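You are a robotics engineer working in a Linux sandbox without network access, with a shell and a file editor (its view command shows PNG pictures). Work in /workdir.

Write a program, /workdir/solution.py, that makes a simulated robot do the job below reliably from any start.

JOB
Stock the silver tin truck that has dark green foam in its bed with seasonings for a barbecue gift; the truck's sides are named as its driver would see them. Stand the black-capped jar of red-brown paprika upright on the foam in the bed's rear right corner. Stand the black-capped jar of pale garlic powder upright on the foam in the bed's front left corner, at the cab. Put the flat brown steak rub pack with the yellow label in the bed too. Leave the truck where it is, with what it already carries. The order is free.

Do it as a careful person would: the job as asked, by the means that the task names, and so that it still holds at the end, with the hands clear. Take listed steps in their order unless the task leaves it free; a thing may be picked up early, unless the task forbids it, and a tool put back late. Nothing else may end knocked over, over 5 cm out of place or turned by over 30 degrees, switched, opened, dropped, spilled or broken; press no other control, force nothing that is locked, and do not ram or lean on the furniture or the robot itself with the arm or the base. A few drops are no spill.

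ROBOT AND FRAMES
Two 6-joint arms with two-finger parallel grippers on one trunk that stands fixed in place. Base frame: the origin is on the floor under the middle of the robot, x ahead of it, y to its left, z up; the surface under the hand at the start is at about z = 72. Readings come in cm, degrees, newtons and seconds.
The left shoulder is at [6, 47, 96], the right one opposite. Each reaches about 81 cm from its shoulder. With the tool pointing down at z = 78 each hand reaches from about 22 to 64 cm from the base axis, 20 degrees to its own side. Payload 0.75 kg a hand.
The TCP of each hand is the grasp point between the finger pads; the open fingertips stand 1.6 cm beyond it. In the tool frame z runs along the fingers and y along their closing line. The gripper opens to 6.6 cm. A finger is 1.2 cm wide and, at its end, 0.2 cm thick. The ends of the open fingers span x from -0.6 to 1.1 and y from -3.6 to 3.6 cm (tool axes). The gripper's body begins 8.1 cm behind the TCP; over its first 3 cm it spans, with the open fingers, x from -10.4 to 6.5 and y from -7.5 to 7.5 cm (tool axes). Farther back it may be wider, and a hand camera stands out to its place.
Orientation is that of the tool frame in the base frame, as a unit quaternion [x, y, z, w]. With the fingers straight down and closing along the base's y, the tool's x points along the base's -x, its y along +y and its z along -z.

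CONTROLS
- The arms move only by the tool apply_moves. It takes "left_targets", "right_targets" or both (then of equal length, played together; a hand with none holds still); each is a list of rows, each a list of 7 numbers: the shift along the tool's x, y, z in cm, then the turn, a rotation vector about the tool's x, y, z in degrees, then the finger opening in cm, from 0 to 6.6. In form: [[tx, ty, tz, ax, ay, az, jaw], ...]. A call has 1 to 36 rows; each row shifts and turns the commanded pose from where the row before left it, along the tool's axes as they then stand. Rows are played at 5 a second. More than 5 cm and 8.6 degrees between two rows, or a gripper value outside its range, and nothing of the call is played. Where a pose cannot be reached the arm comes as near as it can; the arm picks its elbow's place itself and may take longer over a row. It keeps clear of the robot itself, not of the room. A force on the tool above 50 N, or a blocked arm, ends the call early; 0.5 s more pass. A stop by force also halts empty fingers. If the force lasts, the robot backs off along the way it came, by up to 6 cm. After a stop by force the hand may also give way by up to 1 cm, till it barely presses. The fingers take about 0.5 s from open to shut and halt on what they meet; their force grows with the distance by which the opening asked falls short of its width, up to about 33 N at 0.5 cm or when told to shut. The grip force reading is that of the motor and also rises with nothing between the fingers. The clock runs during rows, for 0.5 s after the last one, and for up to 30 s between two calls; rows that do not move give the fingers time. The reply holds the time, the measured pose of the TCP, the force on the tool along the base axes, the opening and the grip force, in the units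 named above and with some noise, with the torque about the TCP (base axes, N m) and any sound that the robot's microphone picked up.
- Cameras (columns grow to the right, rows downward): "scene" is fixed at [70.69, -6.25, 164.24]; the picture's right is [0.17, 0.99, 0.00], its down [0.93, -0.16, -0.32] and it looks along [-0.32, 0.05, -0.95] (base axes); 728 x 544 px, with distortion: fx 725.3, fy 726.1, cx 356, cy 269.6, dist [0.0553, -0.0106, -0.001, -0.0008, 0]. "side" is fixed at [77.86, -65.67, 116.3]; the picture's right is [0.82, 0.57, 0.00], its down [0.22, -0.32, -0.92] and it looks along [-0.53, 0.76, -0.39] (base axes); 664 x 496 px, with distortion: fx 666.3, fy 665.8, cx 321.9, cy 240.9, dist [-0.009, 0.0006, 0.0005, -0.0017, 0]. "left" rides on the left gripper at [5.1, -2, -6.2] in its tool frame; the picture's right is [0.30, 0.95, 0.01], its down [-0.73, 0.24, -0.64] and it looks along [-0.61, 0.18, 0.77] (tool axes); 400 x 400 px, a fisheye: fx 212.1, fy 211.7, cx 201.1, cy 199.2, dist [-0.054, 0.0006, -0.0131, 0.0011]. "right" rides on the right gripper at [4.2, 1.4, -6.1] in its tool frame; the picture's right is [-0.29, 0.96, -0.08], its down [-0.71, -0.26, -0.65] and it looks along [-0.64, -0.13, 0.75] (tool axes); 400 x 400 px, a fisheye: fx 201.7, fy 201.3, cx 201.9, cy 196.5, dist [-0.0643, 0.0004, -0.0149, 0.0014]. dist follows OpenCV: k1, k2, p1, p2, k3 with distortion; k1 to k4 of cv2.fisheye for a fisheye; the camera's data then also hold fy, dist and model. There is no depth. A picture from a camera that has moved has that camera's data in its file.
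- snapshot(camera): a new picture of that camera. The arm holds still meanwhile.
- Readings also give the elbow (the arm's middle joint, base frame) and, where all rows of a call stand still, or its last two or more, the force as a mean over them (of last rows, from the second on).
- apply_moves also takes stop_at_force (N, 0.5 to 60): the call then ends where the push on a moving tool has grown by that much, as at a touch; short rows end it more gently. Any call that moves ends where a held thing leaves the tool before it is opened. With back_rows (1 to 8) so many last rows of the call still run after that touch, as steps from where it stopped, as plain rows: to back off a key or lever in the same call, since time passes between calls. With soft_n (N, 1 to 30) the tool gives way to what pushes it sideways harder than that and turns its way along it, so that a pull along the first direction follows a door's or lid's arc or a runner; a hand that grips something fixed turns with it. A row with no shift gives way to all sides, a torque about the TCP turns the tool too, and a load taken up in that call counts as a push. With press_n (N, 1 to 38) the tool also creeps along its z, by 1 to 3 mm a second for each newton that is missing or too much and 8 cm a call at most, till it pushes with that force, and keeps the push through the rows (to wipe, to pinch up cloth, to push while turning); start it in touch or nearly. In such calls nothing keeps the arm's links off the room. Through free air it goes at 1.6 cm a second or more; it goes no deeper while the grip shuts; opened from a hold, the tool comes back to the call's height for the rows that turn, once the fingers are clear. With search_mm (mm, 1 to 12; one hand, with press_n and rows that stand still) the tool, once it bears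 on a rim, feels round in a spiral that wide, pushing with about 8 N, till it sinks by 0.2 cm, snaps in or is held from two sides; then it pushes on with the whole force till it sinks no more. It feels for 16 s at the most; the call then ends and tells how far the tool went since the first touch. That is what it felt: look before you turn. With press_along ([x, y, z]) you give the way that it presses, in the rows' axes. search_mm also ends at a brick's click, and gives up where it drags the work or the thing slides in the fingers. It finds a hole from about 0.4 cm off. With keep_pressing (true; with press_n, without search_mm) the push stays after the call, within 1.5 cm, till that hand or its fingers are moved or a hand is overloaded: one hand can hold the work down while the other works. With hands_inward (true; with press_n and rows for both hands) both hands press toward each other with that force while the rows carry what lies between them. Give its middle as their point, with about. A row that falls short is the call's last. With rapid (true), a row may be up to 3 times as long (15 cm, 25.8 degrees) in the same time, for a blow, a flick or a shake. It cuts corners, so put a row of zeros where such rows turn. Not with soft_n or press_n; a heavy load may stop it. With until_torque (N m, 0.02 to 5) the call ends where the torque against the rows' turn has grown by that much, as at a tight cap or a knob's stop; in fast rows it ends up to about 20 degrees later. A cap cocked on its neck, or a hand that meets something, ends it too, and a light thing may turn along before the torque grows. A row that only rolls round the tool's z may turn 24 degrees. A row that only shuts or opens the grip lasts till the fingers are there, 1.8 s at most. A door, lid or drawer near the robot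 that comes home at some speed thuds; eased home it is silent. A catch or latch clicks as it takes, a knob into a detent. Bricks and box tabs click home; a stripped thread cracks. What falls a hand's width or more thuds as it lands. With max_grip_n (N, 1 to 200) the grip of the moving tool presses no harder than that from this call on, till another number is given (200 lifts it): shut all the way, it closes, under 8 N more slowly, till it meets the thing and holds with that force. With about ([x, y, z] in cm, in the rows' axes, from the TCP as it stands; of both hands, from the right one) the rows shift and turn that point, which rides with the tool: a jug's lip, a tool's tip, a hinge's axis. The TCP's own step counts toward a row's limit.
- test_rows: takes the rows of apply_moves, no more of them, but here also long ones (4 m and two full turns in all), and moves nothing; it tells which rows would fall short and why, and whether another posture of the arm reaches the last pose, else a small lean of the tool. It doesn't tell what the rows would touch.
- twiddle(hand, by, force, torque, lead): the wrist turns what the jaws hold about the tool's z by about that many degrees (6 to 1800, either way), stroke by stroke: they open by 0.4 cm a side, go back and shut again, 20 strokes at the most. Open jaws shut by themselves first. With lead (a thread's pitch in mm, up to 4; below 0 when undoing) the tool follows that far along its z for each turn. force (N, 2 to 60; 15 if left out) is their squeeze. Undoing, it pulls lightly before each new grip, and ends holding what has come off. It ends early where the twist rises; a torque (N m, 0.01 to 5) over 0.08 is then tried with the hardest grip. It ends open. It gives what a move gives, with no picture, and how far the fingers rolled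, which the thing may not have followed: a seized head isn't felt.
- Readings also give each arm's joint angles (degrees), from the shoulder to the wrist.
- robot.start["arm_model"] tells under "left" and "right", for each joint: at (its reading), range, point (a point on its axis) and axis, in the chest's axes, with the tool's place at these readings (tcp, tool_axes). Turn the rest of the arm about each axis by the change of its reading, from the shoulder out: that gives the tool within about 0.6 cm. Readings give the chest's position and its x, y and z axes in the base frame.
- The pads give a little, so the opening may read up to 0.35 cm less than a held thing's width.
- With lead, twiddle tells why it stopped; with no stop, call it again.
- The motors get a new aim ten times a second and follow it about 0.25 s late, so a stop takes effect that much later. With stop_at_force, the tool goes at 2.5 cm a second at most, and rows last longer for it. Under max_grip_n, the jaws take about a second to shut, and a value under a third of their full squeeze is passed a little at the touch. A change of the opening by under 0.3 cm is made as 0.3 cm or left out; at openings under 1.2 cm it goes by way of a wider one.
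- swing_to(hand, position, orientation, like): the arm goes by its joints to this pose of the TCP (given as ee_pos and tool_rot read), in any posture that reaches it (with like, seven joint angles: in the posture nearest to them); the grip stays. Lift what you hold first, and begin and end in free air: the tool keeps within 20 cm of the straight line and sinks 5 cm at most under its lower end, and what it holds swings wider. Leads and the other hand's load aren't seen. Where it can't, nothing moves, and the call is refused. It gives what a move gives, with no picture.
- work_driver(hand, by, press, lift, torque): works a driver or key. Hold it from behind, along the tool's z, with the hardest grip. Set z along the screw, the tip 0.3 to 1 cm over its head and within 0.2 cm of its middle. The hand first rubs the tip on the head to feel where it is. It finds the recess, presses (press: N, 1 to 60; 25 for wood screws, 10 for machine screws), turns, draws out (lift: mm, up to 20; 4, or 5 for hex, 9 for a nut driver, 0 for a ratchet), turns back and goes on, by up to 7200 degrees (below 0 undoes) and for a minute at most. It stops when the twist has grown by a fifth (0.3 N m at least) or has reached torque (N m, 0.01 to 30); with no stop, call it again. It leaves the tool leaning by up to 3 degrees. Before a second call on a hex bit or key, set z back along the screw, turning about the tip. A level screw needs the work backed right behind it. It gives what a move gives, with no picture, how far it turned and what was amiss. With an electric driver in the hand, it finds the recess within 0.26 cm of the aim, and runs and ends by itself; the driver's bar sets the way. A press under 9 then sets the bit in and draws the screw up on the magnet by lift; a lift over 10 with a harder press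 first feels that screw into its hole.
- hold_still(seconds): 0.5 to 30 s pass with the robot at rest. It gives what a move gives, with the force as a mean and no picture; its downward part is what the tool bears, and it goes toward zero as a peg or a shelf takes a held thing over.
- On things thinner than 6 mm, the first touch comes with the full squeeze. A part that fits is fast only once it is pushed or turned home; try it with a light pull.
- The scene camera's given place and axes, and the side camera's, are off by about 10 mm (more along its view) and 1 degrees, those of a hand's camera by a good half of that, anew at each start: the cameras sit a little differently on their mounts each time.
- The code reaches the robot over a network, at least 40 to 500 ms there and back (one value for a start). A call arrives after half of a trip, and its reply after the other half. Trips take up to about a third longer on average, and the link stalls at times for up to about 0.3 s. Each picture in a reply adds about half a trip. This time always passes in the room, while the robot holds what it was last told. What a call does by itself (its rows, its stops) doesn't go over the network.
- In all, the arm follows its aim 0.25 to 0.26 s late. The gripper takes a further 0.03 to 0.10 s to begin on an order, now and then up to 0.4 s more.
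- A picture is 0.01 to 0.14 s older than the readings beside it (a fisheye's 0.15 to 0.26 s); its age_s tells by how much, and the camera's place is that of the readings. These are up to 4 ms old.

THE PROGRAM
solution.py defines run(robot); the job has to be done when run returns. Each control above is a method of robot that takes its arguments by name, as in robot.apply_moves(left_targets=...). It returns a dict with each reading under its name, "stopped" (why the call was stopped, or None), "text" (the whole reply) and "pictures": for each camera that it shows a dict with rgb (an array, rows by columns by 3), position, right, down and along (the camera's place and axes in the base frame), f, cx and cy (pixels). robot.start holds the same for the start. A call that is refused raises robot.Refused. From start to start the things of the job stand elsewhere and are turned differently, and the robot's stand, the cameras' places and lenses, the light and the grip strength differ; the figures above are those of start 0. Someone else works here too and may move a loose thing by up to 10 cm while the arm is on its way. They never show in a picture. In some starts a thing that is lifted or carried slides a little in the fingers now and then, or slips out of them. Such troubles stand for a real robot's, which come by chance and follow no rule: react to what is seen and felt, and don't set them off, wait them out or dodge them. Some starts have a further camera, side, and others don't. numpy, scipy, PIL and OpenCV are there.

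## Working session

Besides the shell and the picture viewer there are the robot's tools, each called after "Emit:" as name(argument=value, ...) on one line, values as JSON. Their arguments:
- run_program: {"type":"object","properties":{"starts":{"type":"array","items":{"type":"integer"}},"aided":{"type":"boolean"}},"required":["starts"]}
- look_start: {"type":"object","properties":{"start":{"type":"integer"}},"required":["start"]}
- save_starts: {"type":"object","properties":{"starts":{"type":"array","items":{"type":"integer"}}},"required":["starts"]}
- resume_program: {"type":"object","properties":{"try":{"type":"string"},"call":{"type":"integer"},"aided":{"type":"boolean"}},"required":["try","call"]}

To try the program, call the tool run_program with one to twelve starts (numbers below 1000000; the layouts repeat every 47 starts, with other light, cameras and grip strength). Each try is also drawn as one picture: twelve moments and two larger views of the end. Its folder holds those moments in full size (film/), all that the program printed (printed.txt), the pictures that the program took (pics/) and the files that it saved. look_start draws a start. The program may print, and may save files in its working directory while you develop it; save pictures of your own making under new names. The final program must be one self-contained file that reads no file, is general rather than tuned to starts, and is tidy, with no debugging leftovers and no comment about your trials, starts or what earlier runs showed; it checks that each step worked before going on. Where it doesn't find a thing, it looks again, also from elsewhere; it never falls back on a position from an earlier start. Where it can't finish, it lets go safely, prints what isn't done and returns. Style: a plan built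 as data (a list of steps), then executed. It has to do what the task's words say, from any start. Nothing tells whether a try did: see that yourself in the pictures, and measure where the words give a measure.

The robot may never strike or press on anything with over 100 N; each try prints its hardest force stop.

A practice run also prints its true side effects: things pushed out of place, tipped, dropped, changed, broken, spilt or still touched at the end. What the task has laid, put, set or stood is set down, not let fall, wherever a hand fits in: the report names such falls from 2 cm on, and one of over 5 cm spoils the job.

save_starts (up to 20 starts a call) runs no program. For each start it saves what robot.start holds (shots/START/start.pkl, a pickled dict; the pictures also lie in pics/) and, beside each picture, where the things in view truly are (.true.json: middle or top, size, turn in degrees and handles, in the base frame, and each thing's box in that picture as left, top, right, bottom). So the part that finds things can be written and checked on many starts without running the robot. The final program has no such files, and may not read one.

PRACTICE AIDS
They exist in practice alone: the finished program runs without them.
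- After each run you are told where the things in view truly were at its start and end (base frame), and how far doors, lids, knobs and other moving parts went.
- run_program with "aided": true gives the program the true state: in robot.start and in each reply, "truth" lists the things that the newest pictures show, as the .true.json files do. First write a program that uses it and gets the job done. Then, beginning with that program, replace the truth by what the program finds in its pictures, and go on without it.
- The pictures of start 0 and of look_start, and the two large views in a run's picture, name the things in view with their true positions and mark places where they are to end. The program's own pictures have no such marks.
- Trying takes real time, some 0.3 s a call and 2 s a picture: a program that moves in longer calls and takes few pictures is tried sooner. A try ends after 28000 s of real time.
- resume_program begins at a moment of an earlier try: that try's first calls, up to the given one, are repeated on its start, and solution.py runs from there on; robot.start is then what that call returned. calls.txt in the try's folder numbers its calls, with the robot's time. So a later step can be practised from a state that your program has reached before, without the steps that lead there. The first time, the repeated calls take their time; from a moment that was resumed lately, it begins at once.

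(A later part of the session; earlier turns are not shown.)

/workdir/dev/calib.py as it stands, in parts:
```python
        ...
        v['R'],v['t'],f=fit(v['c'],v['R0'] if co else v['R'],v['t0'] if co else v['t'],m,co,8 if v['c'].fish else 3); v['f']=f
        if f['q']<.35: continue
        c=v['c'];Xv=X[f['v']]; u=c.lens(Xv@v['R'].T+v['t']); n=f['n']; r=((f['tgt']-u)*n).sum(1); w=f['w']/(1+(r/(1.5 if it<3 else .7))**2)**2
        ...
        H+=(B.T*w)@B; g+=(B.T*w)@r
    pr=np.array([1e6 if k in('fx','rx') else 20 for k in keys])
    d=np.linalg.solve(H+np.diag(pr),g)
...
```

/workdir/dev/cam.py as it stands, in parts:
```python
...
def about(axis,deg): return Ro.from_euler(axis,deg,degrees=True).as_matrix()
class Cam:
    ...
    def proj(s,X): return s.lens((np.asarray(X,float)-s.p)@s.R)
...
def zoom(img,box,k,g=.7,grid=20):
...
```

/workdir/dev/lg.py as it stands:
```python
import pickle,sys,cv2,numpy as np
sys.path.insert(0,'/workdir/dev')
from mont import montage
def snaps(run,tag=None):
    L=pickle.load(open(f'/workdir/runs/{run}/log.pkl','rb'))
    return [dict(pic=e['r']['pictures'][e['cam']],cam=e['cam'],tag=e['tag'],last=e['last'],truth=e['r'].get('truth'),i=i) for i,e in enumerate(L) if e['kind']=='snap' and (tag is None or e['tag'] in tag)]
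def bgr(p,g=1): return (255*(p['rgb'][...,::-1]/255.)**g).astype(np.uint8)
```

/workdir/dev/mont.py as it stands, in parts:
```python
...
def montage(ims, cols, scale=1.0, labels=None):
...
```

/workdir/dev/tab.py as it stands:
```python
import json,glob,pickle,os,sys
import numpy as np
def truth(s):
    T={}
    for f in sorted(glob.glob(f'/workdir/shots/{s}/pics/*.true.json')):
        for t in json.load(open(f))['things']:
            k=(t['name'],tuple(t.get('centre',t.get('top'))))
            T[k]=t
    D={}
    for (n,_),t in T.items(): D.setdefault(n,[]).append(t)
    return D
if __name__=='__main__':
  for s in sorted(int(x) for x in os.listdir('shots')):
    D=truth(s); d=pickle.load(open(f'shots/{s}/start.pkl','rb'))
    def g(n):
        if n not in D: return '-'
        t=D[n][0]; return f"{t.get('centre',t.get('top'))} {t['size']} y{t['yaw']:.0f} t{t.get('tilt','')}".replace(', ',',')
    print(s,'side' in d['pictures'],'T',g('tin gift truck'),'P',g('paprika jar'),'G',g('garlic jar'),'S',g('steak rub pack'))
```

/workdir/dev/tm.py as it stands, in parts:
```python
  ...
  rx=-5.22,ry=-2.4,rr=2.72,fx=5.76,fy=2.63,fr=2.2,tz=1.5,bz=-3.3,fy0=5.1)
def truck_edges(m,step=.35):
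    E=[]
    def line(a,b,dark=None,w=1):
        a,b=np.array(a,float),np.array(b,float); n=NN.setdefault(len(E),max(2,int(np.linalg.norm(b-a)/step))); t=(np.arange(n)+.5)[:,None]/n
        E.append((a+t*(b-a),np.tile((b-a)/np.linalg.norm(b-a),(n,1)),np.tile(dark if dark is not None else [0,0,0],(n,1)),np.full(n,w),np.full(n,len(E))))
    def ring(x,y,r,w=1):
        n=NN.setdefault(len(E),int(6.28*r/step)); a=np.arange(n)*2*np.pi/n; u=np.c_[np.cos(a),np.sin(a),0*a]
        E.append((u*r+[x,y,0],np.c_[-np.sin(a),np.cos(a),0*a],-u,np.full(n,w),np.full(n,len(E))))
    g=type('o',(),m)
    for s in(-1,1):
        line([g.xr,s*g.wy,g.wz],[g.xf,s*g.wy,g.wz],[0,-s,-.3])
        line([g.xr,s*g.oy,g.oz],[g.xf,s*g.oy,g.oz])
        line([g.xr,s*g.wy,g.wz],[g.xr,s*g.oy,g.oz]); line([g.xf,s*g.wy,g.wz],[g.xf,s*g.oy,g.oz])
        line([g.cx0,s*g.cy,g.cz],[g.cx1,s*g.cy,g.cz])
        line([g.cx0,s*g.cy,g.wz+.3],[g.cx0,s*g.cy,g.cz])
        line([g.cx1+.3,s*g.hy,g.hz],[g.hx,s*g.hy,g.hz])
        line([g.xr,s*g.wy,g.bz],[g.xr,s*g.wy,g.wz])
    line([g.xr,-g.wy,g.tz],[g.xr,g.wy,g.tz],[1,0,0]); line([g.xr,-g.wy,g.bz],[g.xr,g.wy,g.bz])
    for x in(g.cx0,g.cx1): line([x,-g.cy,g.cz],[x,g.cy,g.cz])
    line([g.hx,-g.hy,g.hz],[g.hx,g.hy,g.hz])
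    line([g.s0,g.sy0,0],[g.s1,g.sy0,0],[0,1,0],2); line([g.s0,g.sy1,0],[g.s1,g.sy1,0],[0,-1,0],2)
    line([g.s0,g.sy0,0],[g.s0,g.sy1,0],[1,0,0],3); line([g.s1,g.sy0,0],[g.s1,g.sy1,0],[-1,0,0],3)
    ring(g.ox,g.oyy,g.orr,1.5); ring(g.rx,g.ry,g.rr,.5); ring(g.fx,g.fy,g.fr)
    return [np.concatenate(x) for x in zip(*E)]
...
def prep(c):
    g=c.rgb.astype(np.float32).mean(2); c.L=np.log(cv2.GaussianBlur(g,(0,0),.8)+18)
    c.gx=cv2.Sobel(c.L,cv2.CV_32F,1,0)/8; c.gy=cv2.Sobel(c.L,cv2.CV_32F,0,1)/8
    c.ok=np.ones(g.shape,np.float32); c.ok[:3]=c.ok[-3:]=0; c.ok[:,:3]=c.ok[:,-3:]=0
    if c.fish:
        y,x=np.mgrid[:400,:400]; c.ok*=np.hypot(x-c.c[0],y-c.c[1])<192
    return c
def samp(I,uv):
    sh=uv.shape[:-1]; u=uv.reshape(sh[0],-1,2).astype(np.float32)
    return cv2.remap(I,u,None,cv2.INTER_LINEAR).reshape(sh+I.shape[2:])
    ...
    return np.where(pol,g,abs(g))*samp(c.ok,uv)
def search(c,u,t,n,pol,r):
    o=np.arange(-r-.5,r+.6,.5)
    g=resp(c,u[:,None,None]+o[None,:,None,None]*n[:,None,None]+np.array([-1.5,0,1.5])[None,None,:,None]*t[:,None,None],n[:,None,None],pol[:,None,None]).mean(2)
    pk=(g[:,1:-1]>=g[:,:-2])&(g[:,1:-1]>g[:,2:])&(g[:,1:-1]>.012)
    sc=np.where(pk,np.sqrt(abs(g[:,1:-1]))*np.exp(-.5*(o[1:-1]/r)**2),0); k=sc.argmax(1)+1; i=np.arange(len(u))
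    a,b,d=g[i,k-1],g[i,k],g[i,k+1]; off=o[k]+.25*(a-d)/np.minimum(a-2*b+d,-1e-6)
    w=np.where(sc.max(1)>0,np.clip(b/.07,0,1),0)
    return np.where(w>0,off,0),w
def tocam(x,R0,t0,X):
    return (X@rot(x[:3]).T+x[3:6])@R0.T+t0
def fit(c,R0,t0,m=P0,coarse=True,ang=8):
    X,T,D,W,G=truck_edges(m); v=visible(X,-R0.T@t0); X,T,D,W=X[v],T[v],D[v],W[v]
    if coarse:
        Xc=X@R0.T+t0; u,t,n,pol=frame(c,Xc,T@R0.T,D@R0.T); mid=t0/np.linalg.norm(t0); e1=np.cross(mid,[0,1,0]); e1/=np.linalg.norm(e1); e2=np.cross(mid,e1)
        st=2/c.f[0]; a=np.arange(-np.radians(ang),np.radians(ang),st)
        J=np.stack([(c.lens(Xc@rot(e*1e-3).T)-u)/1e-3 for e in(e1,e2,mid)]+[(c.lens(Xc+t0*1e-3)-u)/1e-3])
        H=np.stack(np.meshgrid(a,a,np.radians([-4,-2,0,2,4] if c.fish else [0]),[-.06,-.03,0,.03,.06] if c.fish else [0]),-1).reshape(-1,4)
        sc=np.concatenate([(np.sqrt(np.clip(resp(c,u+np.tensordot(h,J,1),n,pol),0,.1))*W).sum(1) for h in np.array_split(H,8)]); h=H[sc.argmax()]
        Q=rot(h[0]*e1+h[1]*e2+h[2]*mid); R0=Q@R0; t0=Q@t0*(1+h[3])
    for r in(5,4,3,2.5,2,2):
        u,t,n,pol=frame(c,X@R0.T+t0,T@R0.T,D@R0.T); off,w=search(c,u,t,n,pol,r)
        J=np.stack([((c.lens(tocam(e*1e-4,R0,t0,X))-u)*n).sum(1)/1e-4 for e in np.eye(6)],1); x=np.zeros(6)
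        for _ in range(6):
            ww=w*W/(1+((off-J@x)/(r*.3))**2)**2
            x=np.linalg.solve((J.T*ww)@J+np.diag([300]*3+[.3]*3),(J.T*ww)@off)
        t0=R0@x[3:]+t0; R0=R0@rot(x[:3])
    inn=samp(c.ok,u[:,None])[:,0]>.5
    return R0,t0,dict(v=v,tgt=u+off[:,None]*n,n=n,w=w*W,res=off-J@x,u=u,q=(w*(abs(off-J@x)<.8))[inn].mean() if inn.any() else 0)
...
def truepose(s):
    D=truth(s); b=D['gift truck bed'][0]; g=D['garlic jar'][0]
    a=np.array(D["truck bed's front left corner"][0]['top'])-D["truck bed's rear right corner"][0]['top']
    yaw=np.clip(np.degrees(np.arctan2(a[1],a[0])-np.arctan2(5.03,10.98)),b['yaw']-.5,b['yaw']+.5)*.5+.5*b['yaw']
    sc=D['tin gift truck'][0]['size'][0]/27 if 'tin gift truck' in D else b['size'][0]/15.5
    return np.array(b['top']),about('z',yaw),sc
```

View /workdir/view/m1.png

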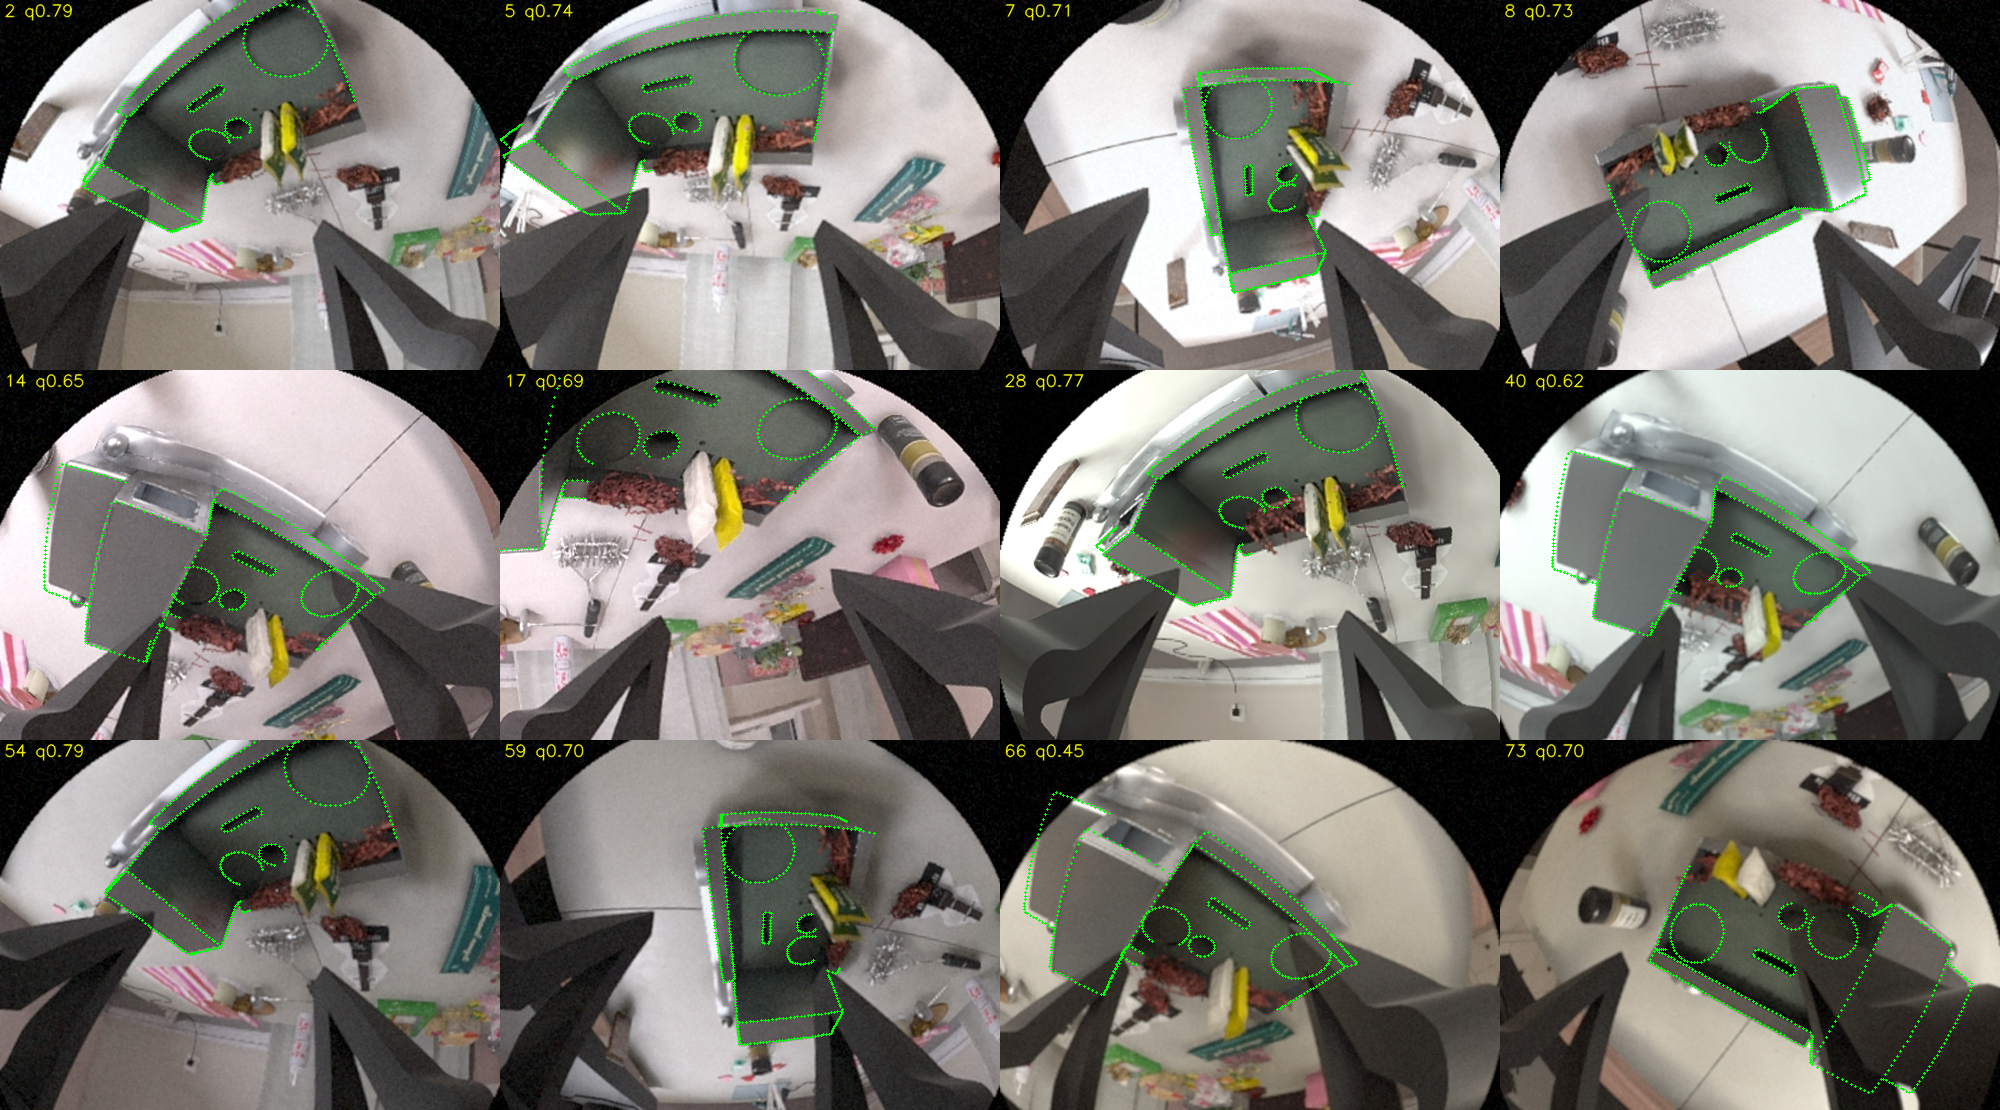

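```bash
cd /workdir/dev; export OMP_NUM_THREADS=1 OPENBLAS_NUM_THREADS=1; python3 - <<'E'
s=open('tm.py').read()
s=s.replace("c.L=np.log(cv2.GaussianBlur(g,(0,0),.8)+18)","c.G=cv2.GaussianBlur(g,(0,0),.7); c.L=np.log(c.G+18)")
old=s[s.index("def search("):s.index("def tocam")]
new='''def search(c,u,t,n,pol,r):
    o=np.arange(-r-1,r+1.1,.5)
    uv=u[:,None,None]+o[None,:,None,None]*n[:,None,None]+np.array([-1.5,0,1.5])[None,None,:,None]*t[:,None,None]
    I=samp(c.G,uv).mean(2); ok=samp(c.ok,uv).min(2)[:,1:-1]>.9
    g=I[:,2:]-I[:,:-2]; g=np.where(pol[:,None],g,abs(g)); o=o[1:-1]; s=g/(I[:,1:-1]+18)*ok
    pk=(g[:,1:-1]>=g[:,:-2])&(g[:,1:-1]>g[:,2:])&(s[:,1:-1]>.012)
    sc=np.where(pk,np.sqrt(abs(s[:,1:-1]))*np.exp(-.5*(o[1:-1]/r)**2),0); k=sc.argmax(1)+1; i=np.arange(len(u))
    a,b,d=g[i,k-1],g[i,k],g[i,k+1]; off=o[k]+.25*(a-d)/np.minimum(a-2*b+d,-1e-6)
    w=np.where(sc.max(1)>0,np.clip(s[i,k]/.07,0,1),0)
    return np.where(w>0,off,0),w
'''
s=s.replace(old,new)
s=s.replace("def truck_edges","P0.update({'wy': 5.15, 'wz': 1.36, 'oy': 6.34, 'oz': 1.76, 'xr': -7.85, 'xf': 7.89, 'cx0': 7.93, 'cx1': 12.64, 'cy': 5.23, 'cz': 6.72, 'hx': 17.82, 'hy': 5.04, 'hz': 3.6, 's0': 0.6, 's1': 4.35, 'sy0': -2.02, 'sy1': -1.29, 'ox': 2.2, 'oyy': 2.43, 'orr': 1.14, 'rx': -5.22, 'ry': -2.38, 'rr': 2.75, 'fx': 5.76, 'fy': 2.65, 'fr': 2.04, 'tz': 1.46, 'bz': -3.43})\ndef truck_edges",1)
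open('tm.py','w').write(s)
s=open('calib.py').read()
s=s.replace("range(6):\n    H","range(9):\n    H").replace("else 20 for","else 3 for").replace("f['q']<.35","f['q']<.52")
open('calib.py','w').write(s)
E
python3 calib.py | tail -4; cat > err.py <<'E'
from tm import *
np.set_printoptions(precision=1,suppress=True,linewidth=200,sign=' ',floatmode='fixed')
m,V=pickle.load(open('calib.pkl','rb'))
for v in V:
    if v['f']['q']<.55: continue
    o,R,sc=truepose(v['s']); c=Cam(v['e']['pic']); h=v['n']; l=v['e']['last']
    Rt=Ro.from_quat(l[h+'_tool_rot']).as_matrix(); pt=np.array(l[h+'_ee_pos'])
    Rc=R@v['R'].T; pc=o-Rc@v['t']*sc
    E=Rc@c.R.T; e=np.degrees(Ro.from_matrix(E).as_rotvec())
    tcp=pc+E@(pt-c.p)
    d=pt[:2]-[6,47 if h=='left' else -47]; A=about('z',np.degrees(np.arctan2(d[1],d[0])))
    print(v['s'],h[0],'%.2f'%v['f']['q'],'q',' '.join('%4d'%x for x in np.array(l[h+'_joint angles'])[[1,3,4,5,6]]),'rotArm',A.T@e,'rotTool',Rt.T@e,'dTCP arm',A.T@(tcp-pt))
E
python3 err.py
```

```text
8 0.72445345
{'wy': 5.2, 'wz': 1.35, 'oy': 6.39, 'oz': 1.75, 'xr': -7.89, 'xf': 7.95, 'cx0': 7.97, 'cx1': 12.77, 'cy': 5.29, 'cz': 6.75, 'hx': 17.98, 'hy': 5.1, 'hz': 3.36, 's0': 0.57, 's1': 4.4, 'sy0': -2.07, 'sy1': -1.25, 'ox': 2.21, 'oyy': 2.44, 'orr': 1.17, 'rx': -5.22, 'ry': -2.41, 'rr': 2.75, 'fx': 5.76, 'fy': 2.61, 'fr': 2.01, 'tz': 1.5, 'bz': -3.4, 'fy0': 5.1}
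scene range ratio 0.9865621979062784
side range ratio 0.9858036723522738
3 l 0.75 q   26   77    0   76    0 rotArm [-0.1  0.4 -1.1] rotTool [ 0.1  0.4  1.1] dTCP arm [-0.2  1.3 -1.6]
3 l 0.76 q   26   84    0   53    0 rotArm [ 0.2 -1.0 -0.8] rotTool [ 0.1 -1.0  0.9] dTCP arm [ 0.6  0.7 -1.4]
3 l 0.78 q   27   84    0   38    0 rotArm [ 0.3  1.8 -0.6] rotTool [ 0.0  1.8  0.7] dTCP arm [ 0.4  0.6 -1.0]
3 l 0.78 q   26   80    0   45    0 rotArm [ 0.4  0.2 -0.6] rotTool [-0.0  0.2  0.7] dTCP arm [ 0.8  0.6 -1.9]
3 l 0.85 q   28   89    0   17    0 rotArm [ 0.9  1.4  0.6] rotTool [-1.0  1.4  0.2] dTCP arm [ 0.6  0.5 -0.3]
3 l 0.79 q   27   90  -32   39   57 rotArm [ 1.0  0.4 -1.6] rotTool [-0.0 -0.2  1.9] dTCP arm [ 1.0  1.0 -0.7]
3 l 0.83 q   25   90   33   39  -58 rotArm [ 0.2  0.2  0.5] rotTool [-0.4  0.2 -0.3] dTCP arm [ 1.2 -0.1 -0.8]
3 l 0.72 q   25   83    0   55  -59 rotArm [-2.0 -0.4  0.7] rotTool [ 0.5 -1.7 -1.2] dTCP arm [ 1.0 -0.1 -1.2]
3 l 0.72 q   25   87    0   32 -159 rotArm [-0.1 -1.0  0.0] rotTool [-0.4  0.9 -0.1] dTCP arm [-0.3 -0.4 -1.5]
3 l 0.70 q   22   80    0   43 -159 rotArm [ 0.3 -1.0 -0.4] rotTool [-0.3  0.9  0.6] dTCP arm [-0.4 -0.4 -2.1]
3 l 0.70 q   29   87    0    7 -159 rotArm [-0.9  2.8 -0.4] rotTool [ 0.2 -2.9 -0.6] dTCP arm [-0.3 -0.0 -0.3]
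3 l 0.77 q   26   87    0   32  -90 rotArm [ 1.1  0.9 -2.4] rotTool [ 0.9 -0.4  2.6] dTCP arm [ 1.2 -0.3 -0.9]
3 l 0.73 q   26   77    0   76    0 rotArm [-0.2 -0.9 -1.8] rotTool [ 0.2 -0.9  1.8] dTCP arm [ 0.8  0.9 -1.5]
3 r 0.75 q   41   52    0   86    0 rotArm [ 0.5 -0.4 -1.0] rotTool [-0.5 -0.4  1.0] dTCP arm [-0.5 -0.1 -0.0]
3 r 0.71 q   41   60    0   64    0 rotArm [ 0.4  1.1 -1.0] rotTool [-0.2  1.1  1.1] dTCP arm [-0.3  0.4  0.7]
3 r 0.74 q   41   61    0   48    0 rotArm [ 1.7  2.2 -0.6] rotTool [-1.2  2.2  1.4] dTCP arm [-0.3  0.1 -0.2]
3 r 0.72 q   41   55    0   55    0 rotArm [ 1.7  0.7 -0.7] rotTool [-1.3  0.7  1.4] dTCP arm [ 0.2  0.1 -0.5]
3 r 0.59 q   40   69    0   26    0 rotArm [ 1.4  2.3 -0.5] rotTool [-0.7  2.3  1.3] dTCP arm [-0.3  0.0  0.2]
3 r 0.74 q   39   70   27   46  -51 rotArm [ 1.7 -0.2 -2.3] rotTool [ 0.1 -1.0  2.7] dTCP arm [ 0.1 -0.0 -0.1]
3 r 0.66 q   36   70  -27   46   50 rotArm [ 0.5 -1.2  1.3] rotTool [-1.6 -0.8 -0.5] dTCP arm [ 0.1  0.3 -0.2]
3 r 0.73 q   38   61    0   64  -59 rotArm [ 1.4 -0.4 -1.5] rotTool [-0.2 -1.0  1.8] dTCP arm [-0.3  0.1 -0.4]
3 r 0.74 q   38   67    0   41 -160 rotArm [ 0.9  2.7 -3.0] rotTool [-1.7 -2.2  3.0] dTCP arm [-0.2 -0.6 -0.2]
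3 r 0.71 q   35   59    0   52 -160 rotArm [ 1.0  2.5 -0.9] rotTool [-0.6 -2.5  1.3] dTCP arm [ 0.1 -0.8 -1.0]
3 r 0.70 q   41   65    0   18 -160 rotArm [ 0.4  4.3 -0.5] rotTool [-1.6 -4.0  0.6] dTCP arm [-0.8 -0.5  0.1]
3 r 0.70 q   38   67    0   40  -90 rotArm [ 0.4  1.4  1.0] rotTool [-1.4 -0.9 -0.6] dTCP arm [-0.2 -0.3 -0.6]
3 r 0.71 q   40   52    0   86    0 rotArm [-0.2 -1.1  0.9] rotTool [ 0.2 -1.1 -0.8] dTCP arm [ 0.4  0.4 -0.1]
5 l 0.70 q   41   53    0   85    0 rotArm [ 5.5 -2.2 -1.7] rotTool [-5.5 -2.2  1.7] dTCP arm [ 0.5 -0.3 -0.3]
5 l 0.73 q   41   61    0   63    0 rotArm [ 6.1 -1.1 -1.9] rotTool [-5.5 -1.1  3.3] dTCP arm [ 0.4 -1.0  0.2]
5 l 0.79 q   41   63    0   46    0 rotArm [ 5.9 -1.5 -2.1] rotTool [-4.1 -1.5  4.7] dTCP arm [ 0.0 -1.5  0.1]
5 l 0.79 q   40   58    0   53    0 rotArm [ 5.6 -2.5 -1.9] rotTool [-4.1 -2.5  4.3] dTCP arm [-0.0 -1.1 -0.0]
5 l 0.75 q   40   70    0   25    0 rotArm [ 5.5 -1.8 -2.6] rotTool [-2.1 -1.7  5.7] dTCP arm [-0.1 -2.1  0.1]
5 l 0.81 q   40   70  -28   45   51 rotArm [ 5.2 -1.8 -3.7] rotTool [-1.1 -4.2  5.0] dTCP arm [ 0.5 -2.0  0.6]
5 l 0.77 q   37   71   28   45  -51 rotArm [ 6.2 -1.5 -1.5] rotTool [-4.2  1.8  4.7] dTCP arm [-0.2 -1.1 -0.7]
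5 l 0.75 q   39   62    0   63  -60 rotArm [ 5.4 -3.0 -1.9] rotTool [-4.9  2.6  3.3] dTCP arm [ 0.2 -0.7 -0.1]
5 l 0.77 q   39   67    0   40 -159 rotArm [ 3.2 -2.7 -2.7] rotTool [ 0.2  2.9  4.0] dTCP arm [ 0.1 -1.0  0.3]
5 l 0.75 q   36   60    0   50 -159 rotArm [ 3.6 -2.6 -2.0] rotTool [ 0.9  3.1  3.6] dTCP arm [ 0.1 -0.6  0.3]
5 l 0.78 q   41   67    0   16 -159 rotArm [ 2.7 -2.0 -3.5] rotTool [-2.0  1.4  4.2] dTCP arm [-0.2 -1.7  0.3]
5 l 0.72 q   39   68    0   39  -89 rotArm [ 5.9 -1.6 -3.2] rotTool [-1.6  3.3  5.9] dTCP arm [ 0.4 -1.5  0.4]
5 l 0.62 q   40   54    0   84    0 rotArm [ 7.1 -0.2 -1.0] rotTool [-7.1 -0.2  1.1] dTCP arm [ 0.7 -0.9  0.6]
5 r 0.64 q   40   54    0   84    0 rotArm [-0.2  0.7  2.2] rotTool [ 0.2  0.7 -2.2] dTCP arm [-0.3 -0.1  0.1]
5 r 0.62 q   41   62    0   62    0 rotArm [-0.5  1.0  2.0] rotTool [-0.0  1.0 -2.1] dTCP arm [-0.2 -0.0  0.3]
5 r 0.71 q   41   62    0   46    0 rotArm [-0.6  1.8  2.1] rotTool [-0.5  1.8 -2.2] dTCP arm [-0.1 -0.1 -0.1]
5 r 0.72 q   41   56    0   54    0 rotArm [-0.3  1.8  2.0] rotTool [-0.7  1.7 -1.9] dTCP arm [-0.1 -0.2 -0.1]
5 r 0.58 q   41   68    0   25    0 rotArm [-1.0  2.1  1.8] rotTool [-0.5  2.1 -2.0] dTCP arm [-0.1 -0.0 -0.2]
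5 r 0.69 q   40   70   27   45  -51 rotArm [-0.8 -0.2  2.6] rotTool [-0.7  0.2 -2.6] dTCP arm [-0.3 -0.0 -0.3]
5 r 0.59 q   37   70  -28   45   51 rotArm [-1.6  0.6  1.6] rotTool [ 0.4 -0.3 -2.3] dTCP arm [-0.2  0.1 -0.2]
5 r 0.68 q   39   62    0   63  -59 rotArm [-0.9  0.5  2.3] rotTool [-0.3  0.5 -2.5] dTCP arm [-0.2 -0.2 -0.2]
5 r 0.68 q   39   67    0   40 -159 rotArm [-1.2  2.1  2.1] rotTool [-0.6 -2.0 -2.4] dTCP arm [ 0.3 -0.3  0.1]
5 r 0.69 q   36   59    0   51 -159 rotArm [-0.6  2.5  1.9] rotTool [-0.3 -2.5 -1.9] dTCP arm [ 0.6 -0.6  0.0]
5 r 0.68 q   41   66    0   16 -159 rotArm [-0.5  4.5  2.2] rotTool [-0.1 -4.7 -1.6] dTCP arm [ 1.0 -0.5 -0.4]
5 r 0.65 q   39   67    0   39  -90 rotArm [-0.5  1.6  2.3] rotTool [-1.6 -0.9 -2.2] dTCP arm [ 0.1 -0.4 -0.1]
5 r 0.62 q   41   53    0   84    0 rotArm [-0.1  0.7  2.2] rotTool [ 0.1  0.7 -2.2] dTCP arm [-0.2 -0.1  0.1]
8 l 0.71 q   19   87    0   73    0 rotArm [-0.4 -2.0  0.7] rotTool [ 0.4 -2.0 -0.7] dTCP arm [ 0.6 -0.8 -0.1]
8 l 0.66 q   20   92    0   51    0 rotArm [-2.8 -2.1 -0.3] rotTool [ 2.7 -2.1 -0.5] dTCP arm [ 0.4  0.4 -0.1]
8 l 0.81 q   21   93    0   35    0 rotArm [-0.6 -2.2 -0.0] rotTool [ 0.5 -2.2 -0.3] dTCP arm [ 0.1  0.2  0.3]
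8 l 0.75 q   19   89    0   42    0 rotArm [-0.8 -2.5 -0.3] rotTool [ 0.8 -2.5 -0.1] dTCP arm [ 0.1  0.1  0.2]
8 l 0.82 q   21   98    1   13   -1 rotArm [-0.5 -2.7  0.3] rotTool [ 0.1 -2.7 -0.6] dTCP arm [-0.1  0.6  0.2]
8 l 0.76 q   21   99  -34   37   61 rotArm [-0.7 -0.9 -0.7] rotTool [ 1.2 -0.4  0.0] dTCP arm [-0.2 -0.0  0.1]
8 l 0.77 q   19   99   35   37  -61 rotArm [-0.5 -2.2  1.0] rotTool [-1.1 -2.2 -0.4] dTCP arm [ 0.3  0.6  0.4]
8 l 0.69 q   19   93    0   52  -59 rotArm [-2.6 -1.8 -0.1] rotTool [-0.3 -3.1 -0.5] dTCP arm [ 0.5 -0.2 -0.0]
8 l 0.65 q   19   96    0   30 -159 rotArm [-1.5 -1.3  0.3] rotTool [-1.4  0.8 -1.1] dTCP arm [-0.4 -0.1  0.2]
8 l 0.65 q   15   89    0   41 -160 rotArm [-1.9 -1.1 -0.2] rotTool [-2.0  0.5 -0.9] dTCP arm [-0.5 -0.0  0.2]
8 l 0.62 q   22   96    0    4 -160 rotArm [-1.8 -0.9  0.9] rotTool [-0.6  0.7 -2.0] dTCP arm [-0.6  0.5  0.2]
8 l 0.70 q   20   97    0   29  -90 rotArm [-0.7  0.7 -0.8] rotTool [ 0.7 -1.0  0.3] dTCP arm [ 0.6 -0.2  0.6]
8 l 0.66 q   19   87    0   72    0 rotArm [-1.0 -2.6  0.4] rotTool [ 1.0 -2.6 -0.4] dTCP arm [ 0.5 -0.5 -0.2]
8 r 0.62 q   45   43    0   91    0 rotArm [ 0.3  1.3  1.3] rotTool [-0.3  1.3 -1.3] dTCP arm [ 0.8  0.4  0.1]
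8 r 0.64 q   45   54    0   67    0 rotArm [-1.3 -0.8  0.8] rotTool [ 1.1 -0.8 -1.0] dTCP arm [ 0.4  0.8 -0.4]
8 r 0.75 q   45   54    0   51    0 rotArm [-1.0  0.8  0.6] rotTool [ 0.5  0.8 -1.0] dTCP arm [ 0.6  0.8 -0.1]
8 r 0.74 q   45   47    0   59    0 rotArm [-0.6  1.0  0.7] rotTool [ 0.2  1.0 -0.9] dTCP arm [ 0.7  0.7 -0.1]
8 r 0.76 q   42   64   26   49  -48 rotArm [-1.2 -0.4  0.7] rotTool [ 0.7  0.3 -1.3] dTCP arm [-0.1  0.7 -0.3]
8 r 0.63 q   39   64  -26   49   48 rotArm [-1.4 -0.4  1.4] rotTool [ 0.0 -1.0 -1.7] dTCP arm [ 0.7  0.8 -0.2]
8 r 0.73 q   42   53    0   68  -59 rotArm [ 0.2  0.8  1.1] rotTool [-0.9 -0.0 -1.0] dTCP arm [-0.1  0.3 -0.2]
8 r 0.70 q   41   60    0   44 -159 rotArm [-0.2  0.6  1.0] rotTool [ 0.1 -0.7 -1.0] dTCP arm [ 0.0 -0.8 -0.5]
8 r 0.66 q   39   51    0   55 -159 rotArm [ 0.5  1.1  0.8] rotTool [ 0.4 -1.3 -0.4] dTCP arm [ 0.4 -1.1 -0.6]
8 r 0.65 q   44   59    0   21 -160 rotArm [-0.5  1.5  1.2] rotTool [ 0.1 -1.7 -1.1] dTCP arm [ 0.4 -0.6 -0.9]
8 r 0.70 q   42   60    0   44  -90 rotArm [-0.4  0.4  1.0] rotTool [-0.4 -0.2 -1.0] dTCP arm [-0.3  0.1 -0.6]
8 r 0.66 q   45   42    0   91    0 rotArm [ 0.1  1.3  1.3] rotTool [-0.1  1.2 -1.3] dTCP arm [ 0.8  0.5  0.1]
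```

```bash
cd /workdir/dev; cat > show.py <<'E'
from tm import *
m,V=pickle.load(open('calib.pkl','rb'))
ims=[]
for i,box in((2,(40,0,320,200)),(5,(10,0,290,200)),(8,(50,50,330,250)),(15,(40,0,320,200))):
    v=V[i]; c=Cam(v['e']['pic']); k=3.5
    o=zoom(c.rgb,box,k,.6,0); f=v['f']
    for u,t,w in zip(f['u'],f['tgt'],f['w']):
        a=(u-box[:2]+.5)*k-.5; b=a+(t-u)*k*5
        if w>0: cv2.line(o,tuple(int(x) for x in a.round()),tuple(int(x) for x in b.round()),(0,0,255),1)
        cv2.circle(o,tuple(int(x) for x in a.round()),1,(0,255,0),-1)
    ims.append(o)
cv2.imwrite('/workdir/view/m1.png',montage(ims,2))
E
python3 show.py
```

```text
(no output)
```

View /workdir/view/m1.png

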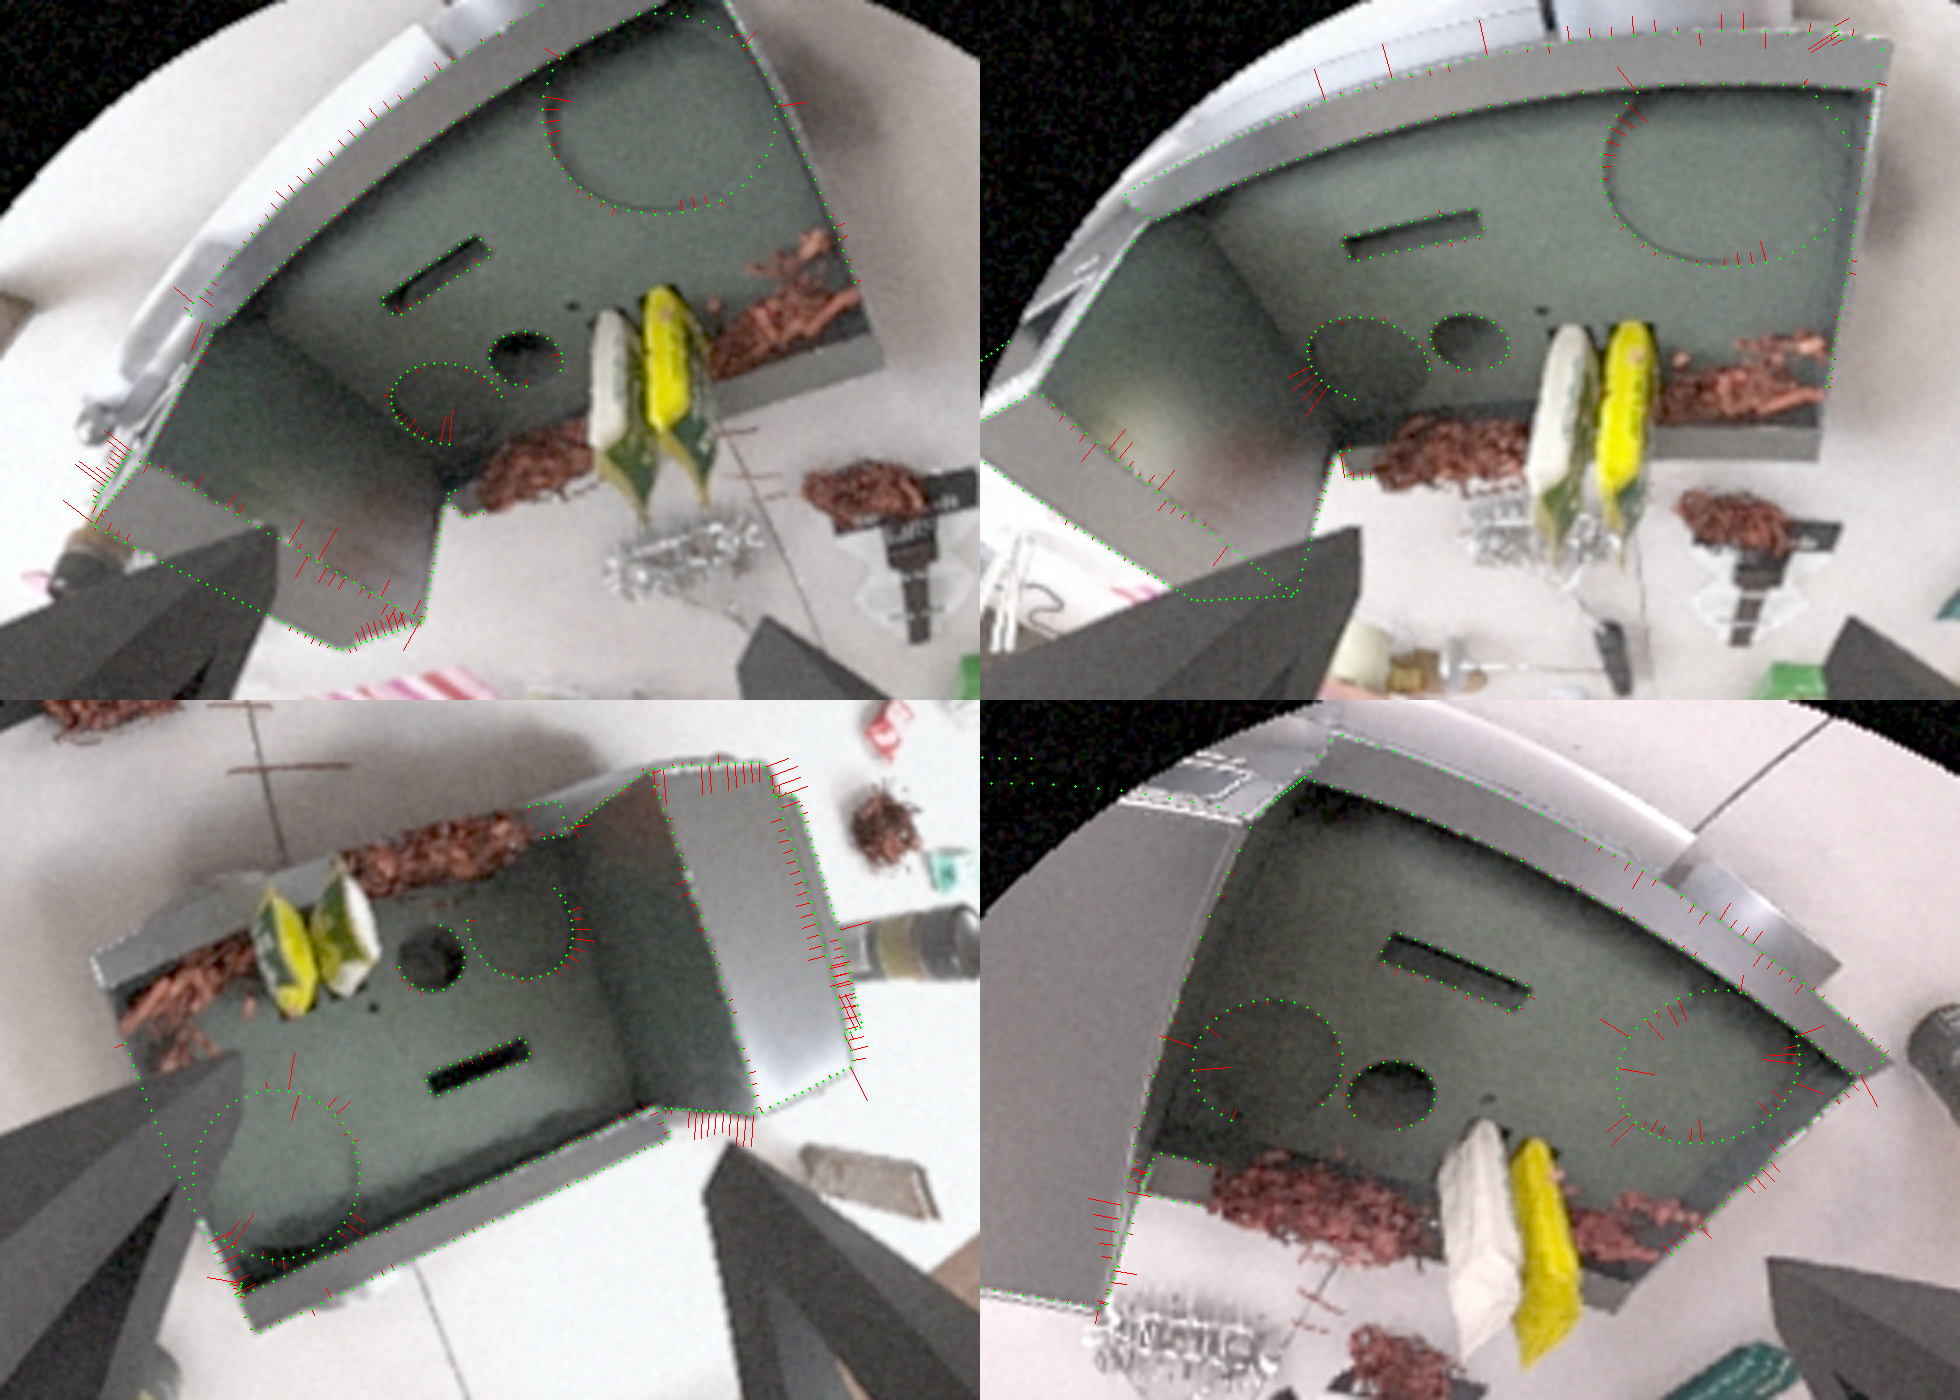

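```bash
cd /workdir/dev; python3 - <<'E'
from tm import *
ims=[];lab=[]
S=snaps('004_start5',['fing'])
for e in S[:4]+S[4:5]:
    c=Cam(e['pic']);h=e['cam'];l=e['last'];Rt=Ro.from_quat(l[h+'_tool_rot']).as_matrix(); pt=np.array(l[h+'_ee_pos']); w=l[h+'_opening']/2
    o=bgr(e['pic'],.7).copy()
    for p in c.proj(np.array([[x,y,1.6] for x in(-.6,.6) for y in(-w,w)]+[[0,0,0]])@Rt.T+pt): cv2.circle(o,tuple(int(x) for x in p.round()),1,(0,0,255),-1)
    ims.append(o);lab.append(f'{h} {2*w}')
for s in(3,5,8):
    G=snaps(f'004_start{s}',['garlic jar']);P=snaps(f'004_start{s}',['paprika jar']);K=snaps(f'004_start{s}',['steak rub pack'])
    for e in(G[1],G[3],P[3],K[1],K[3]): ims.append(bgr(e['pic'],.8)); lab.append(f"{s} {e['tag']}")
cv2.imwrite('/workdir/view/m1.png',montage([i[:300] for i in ims],5,1,lab))
E
```

```text
(no output)
```

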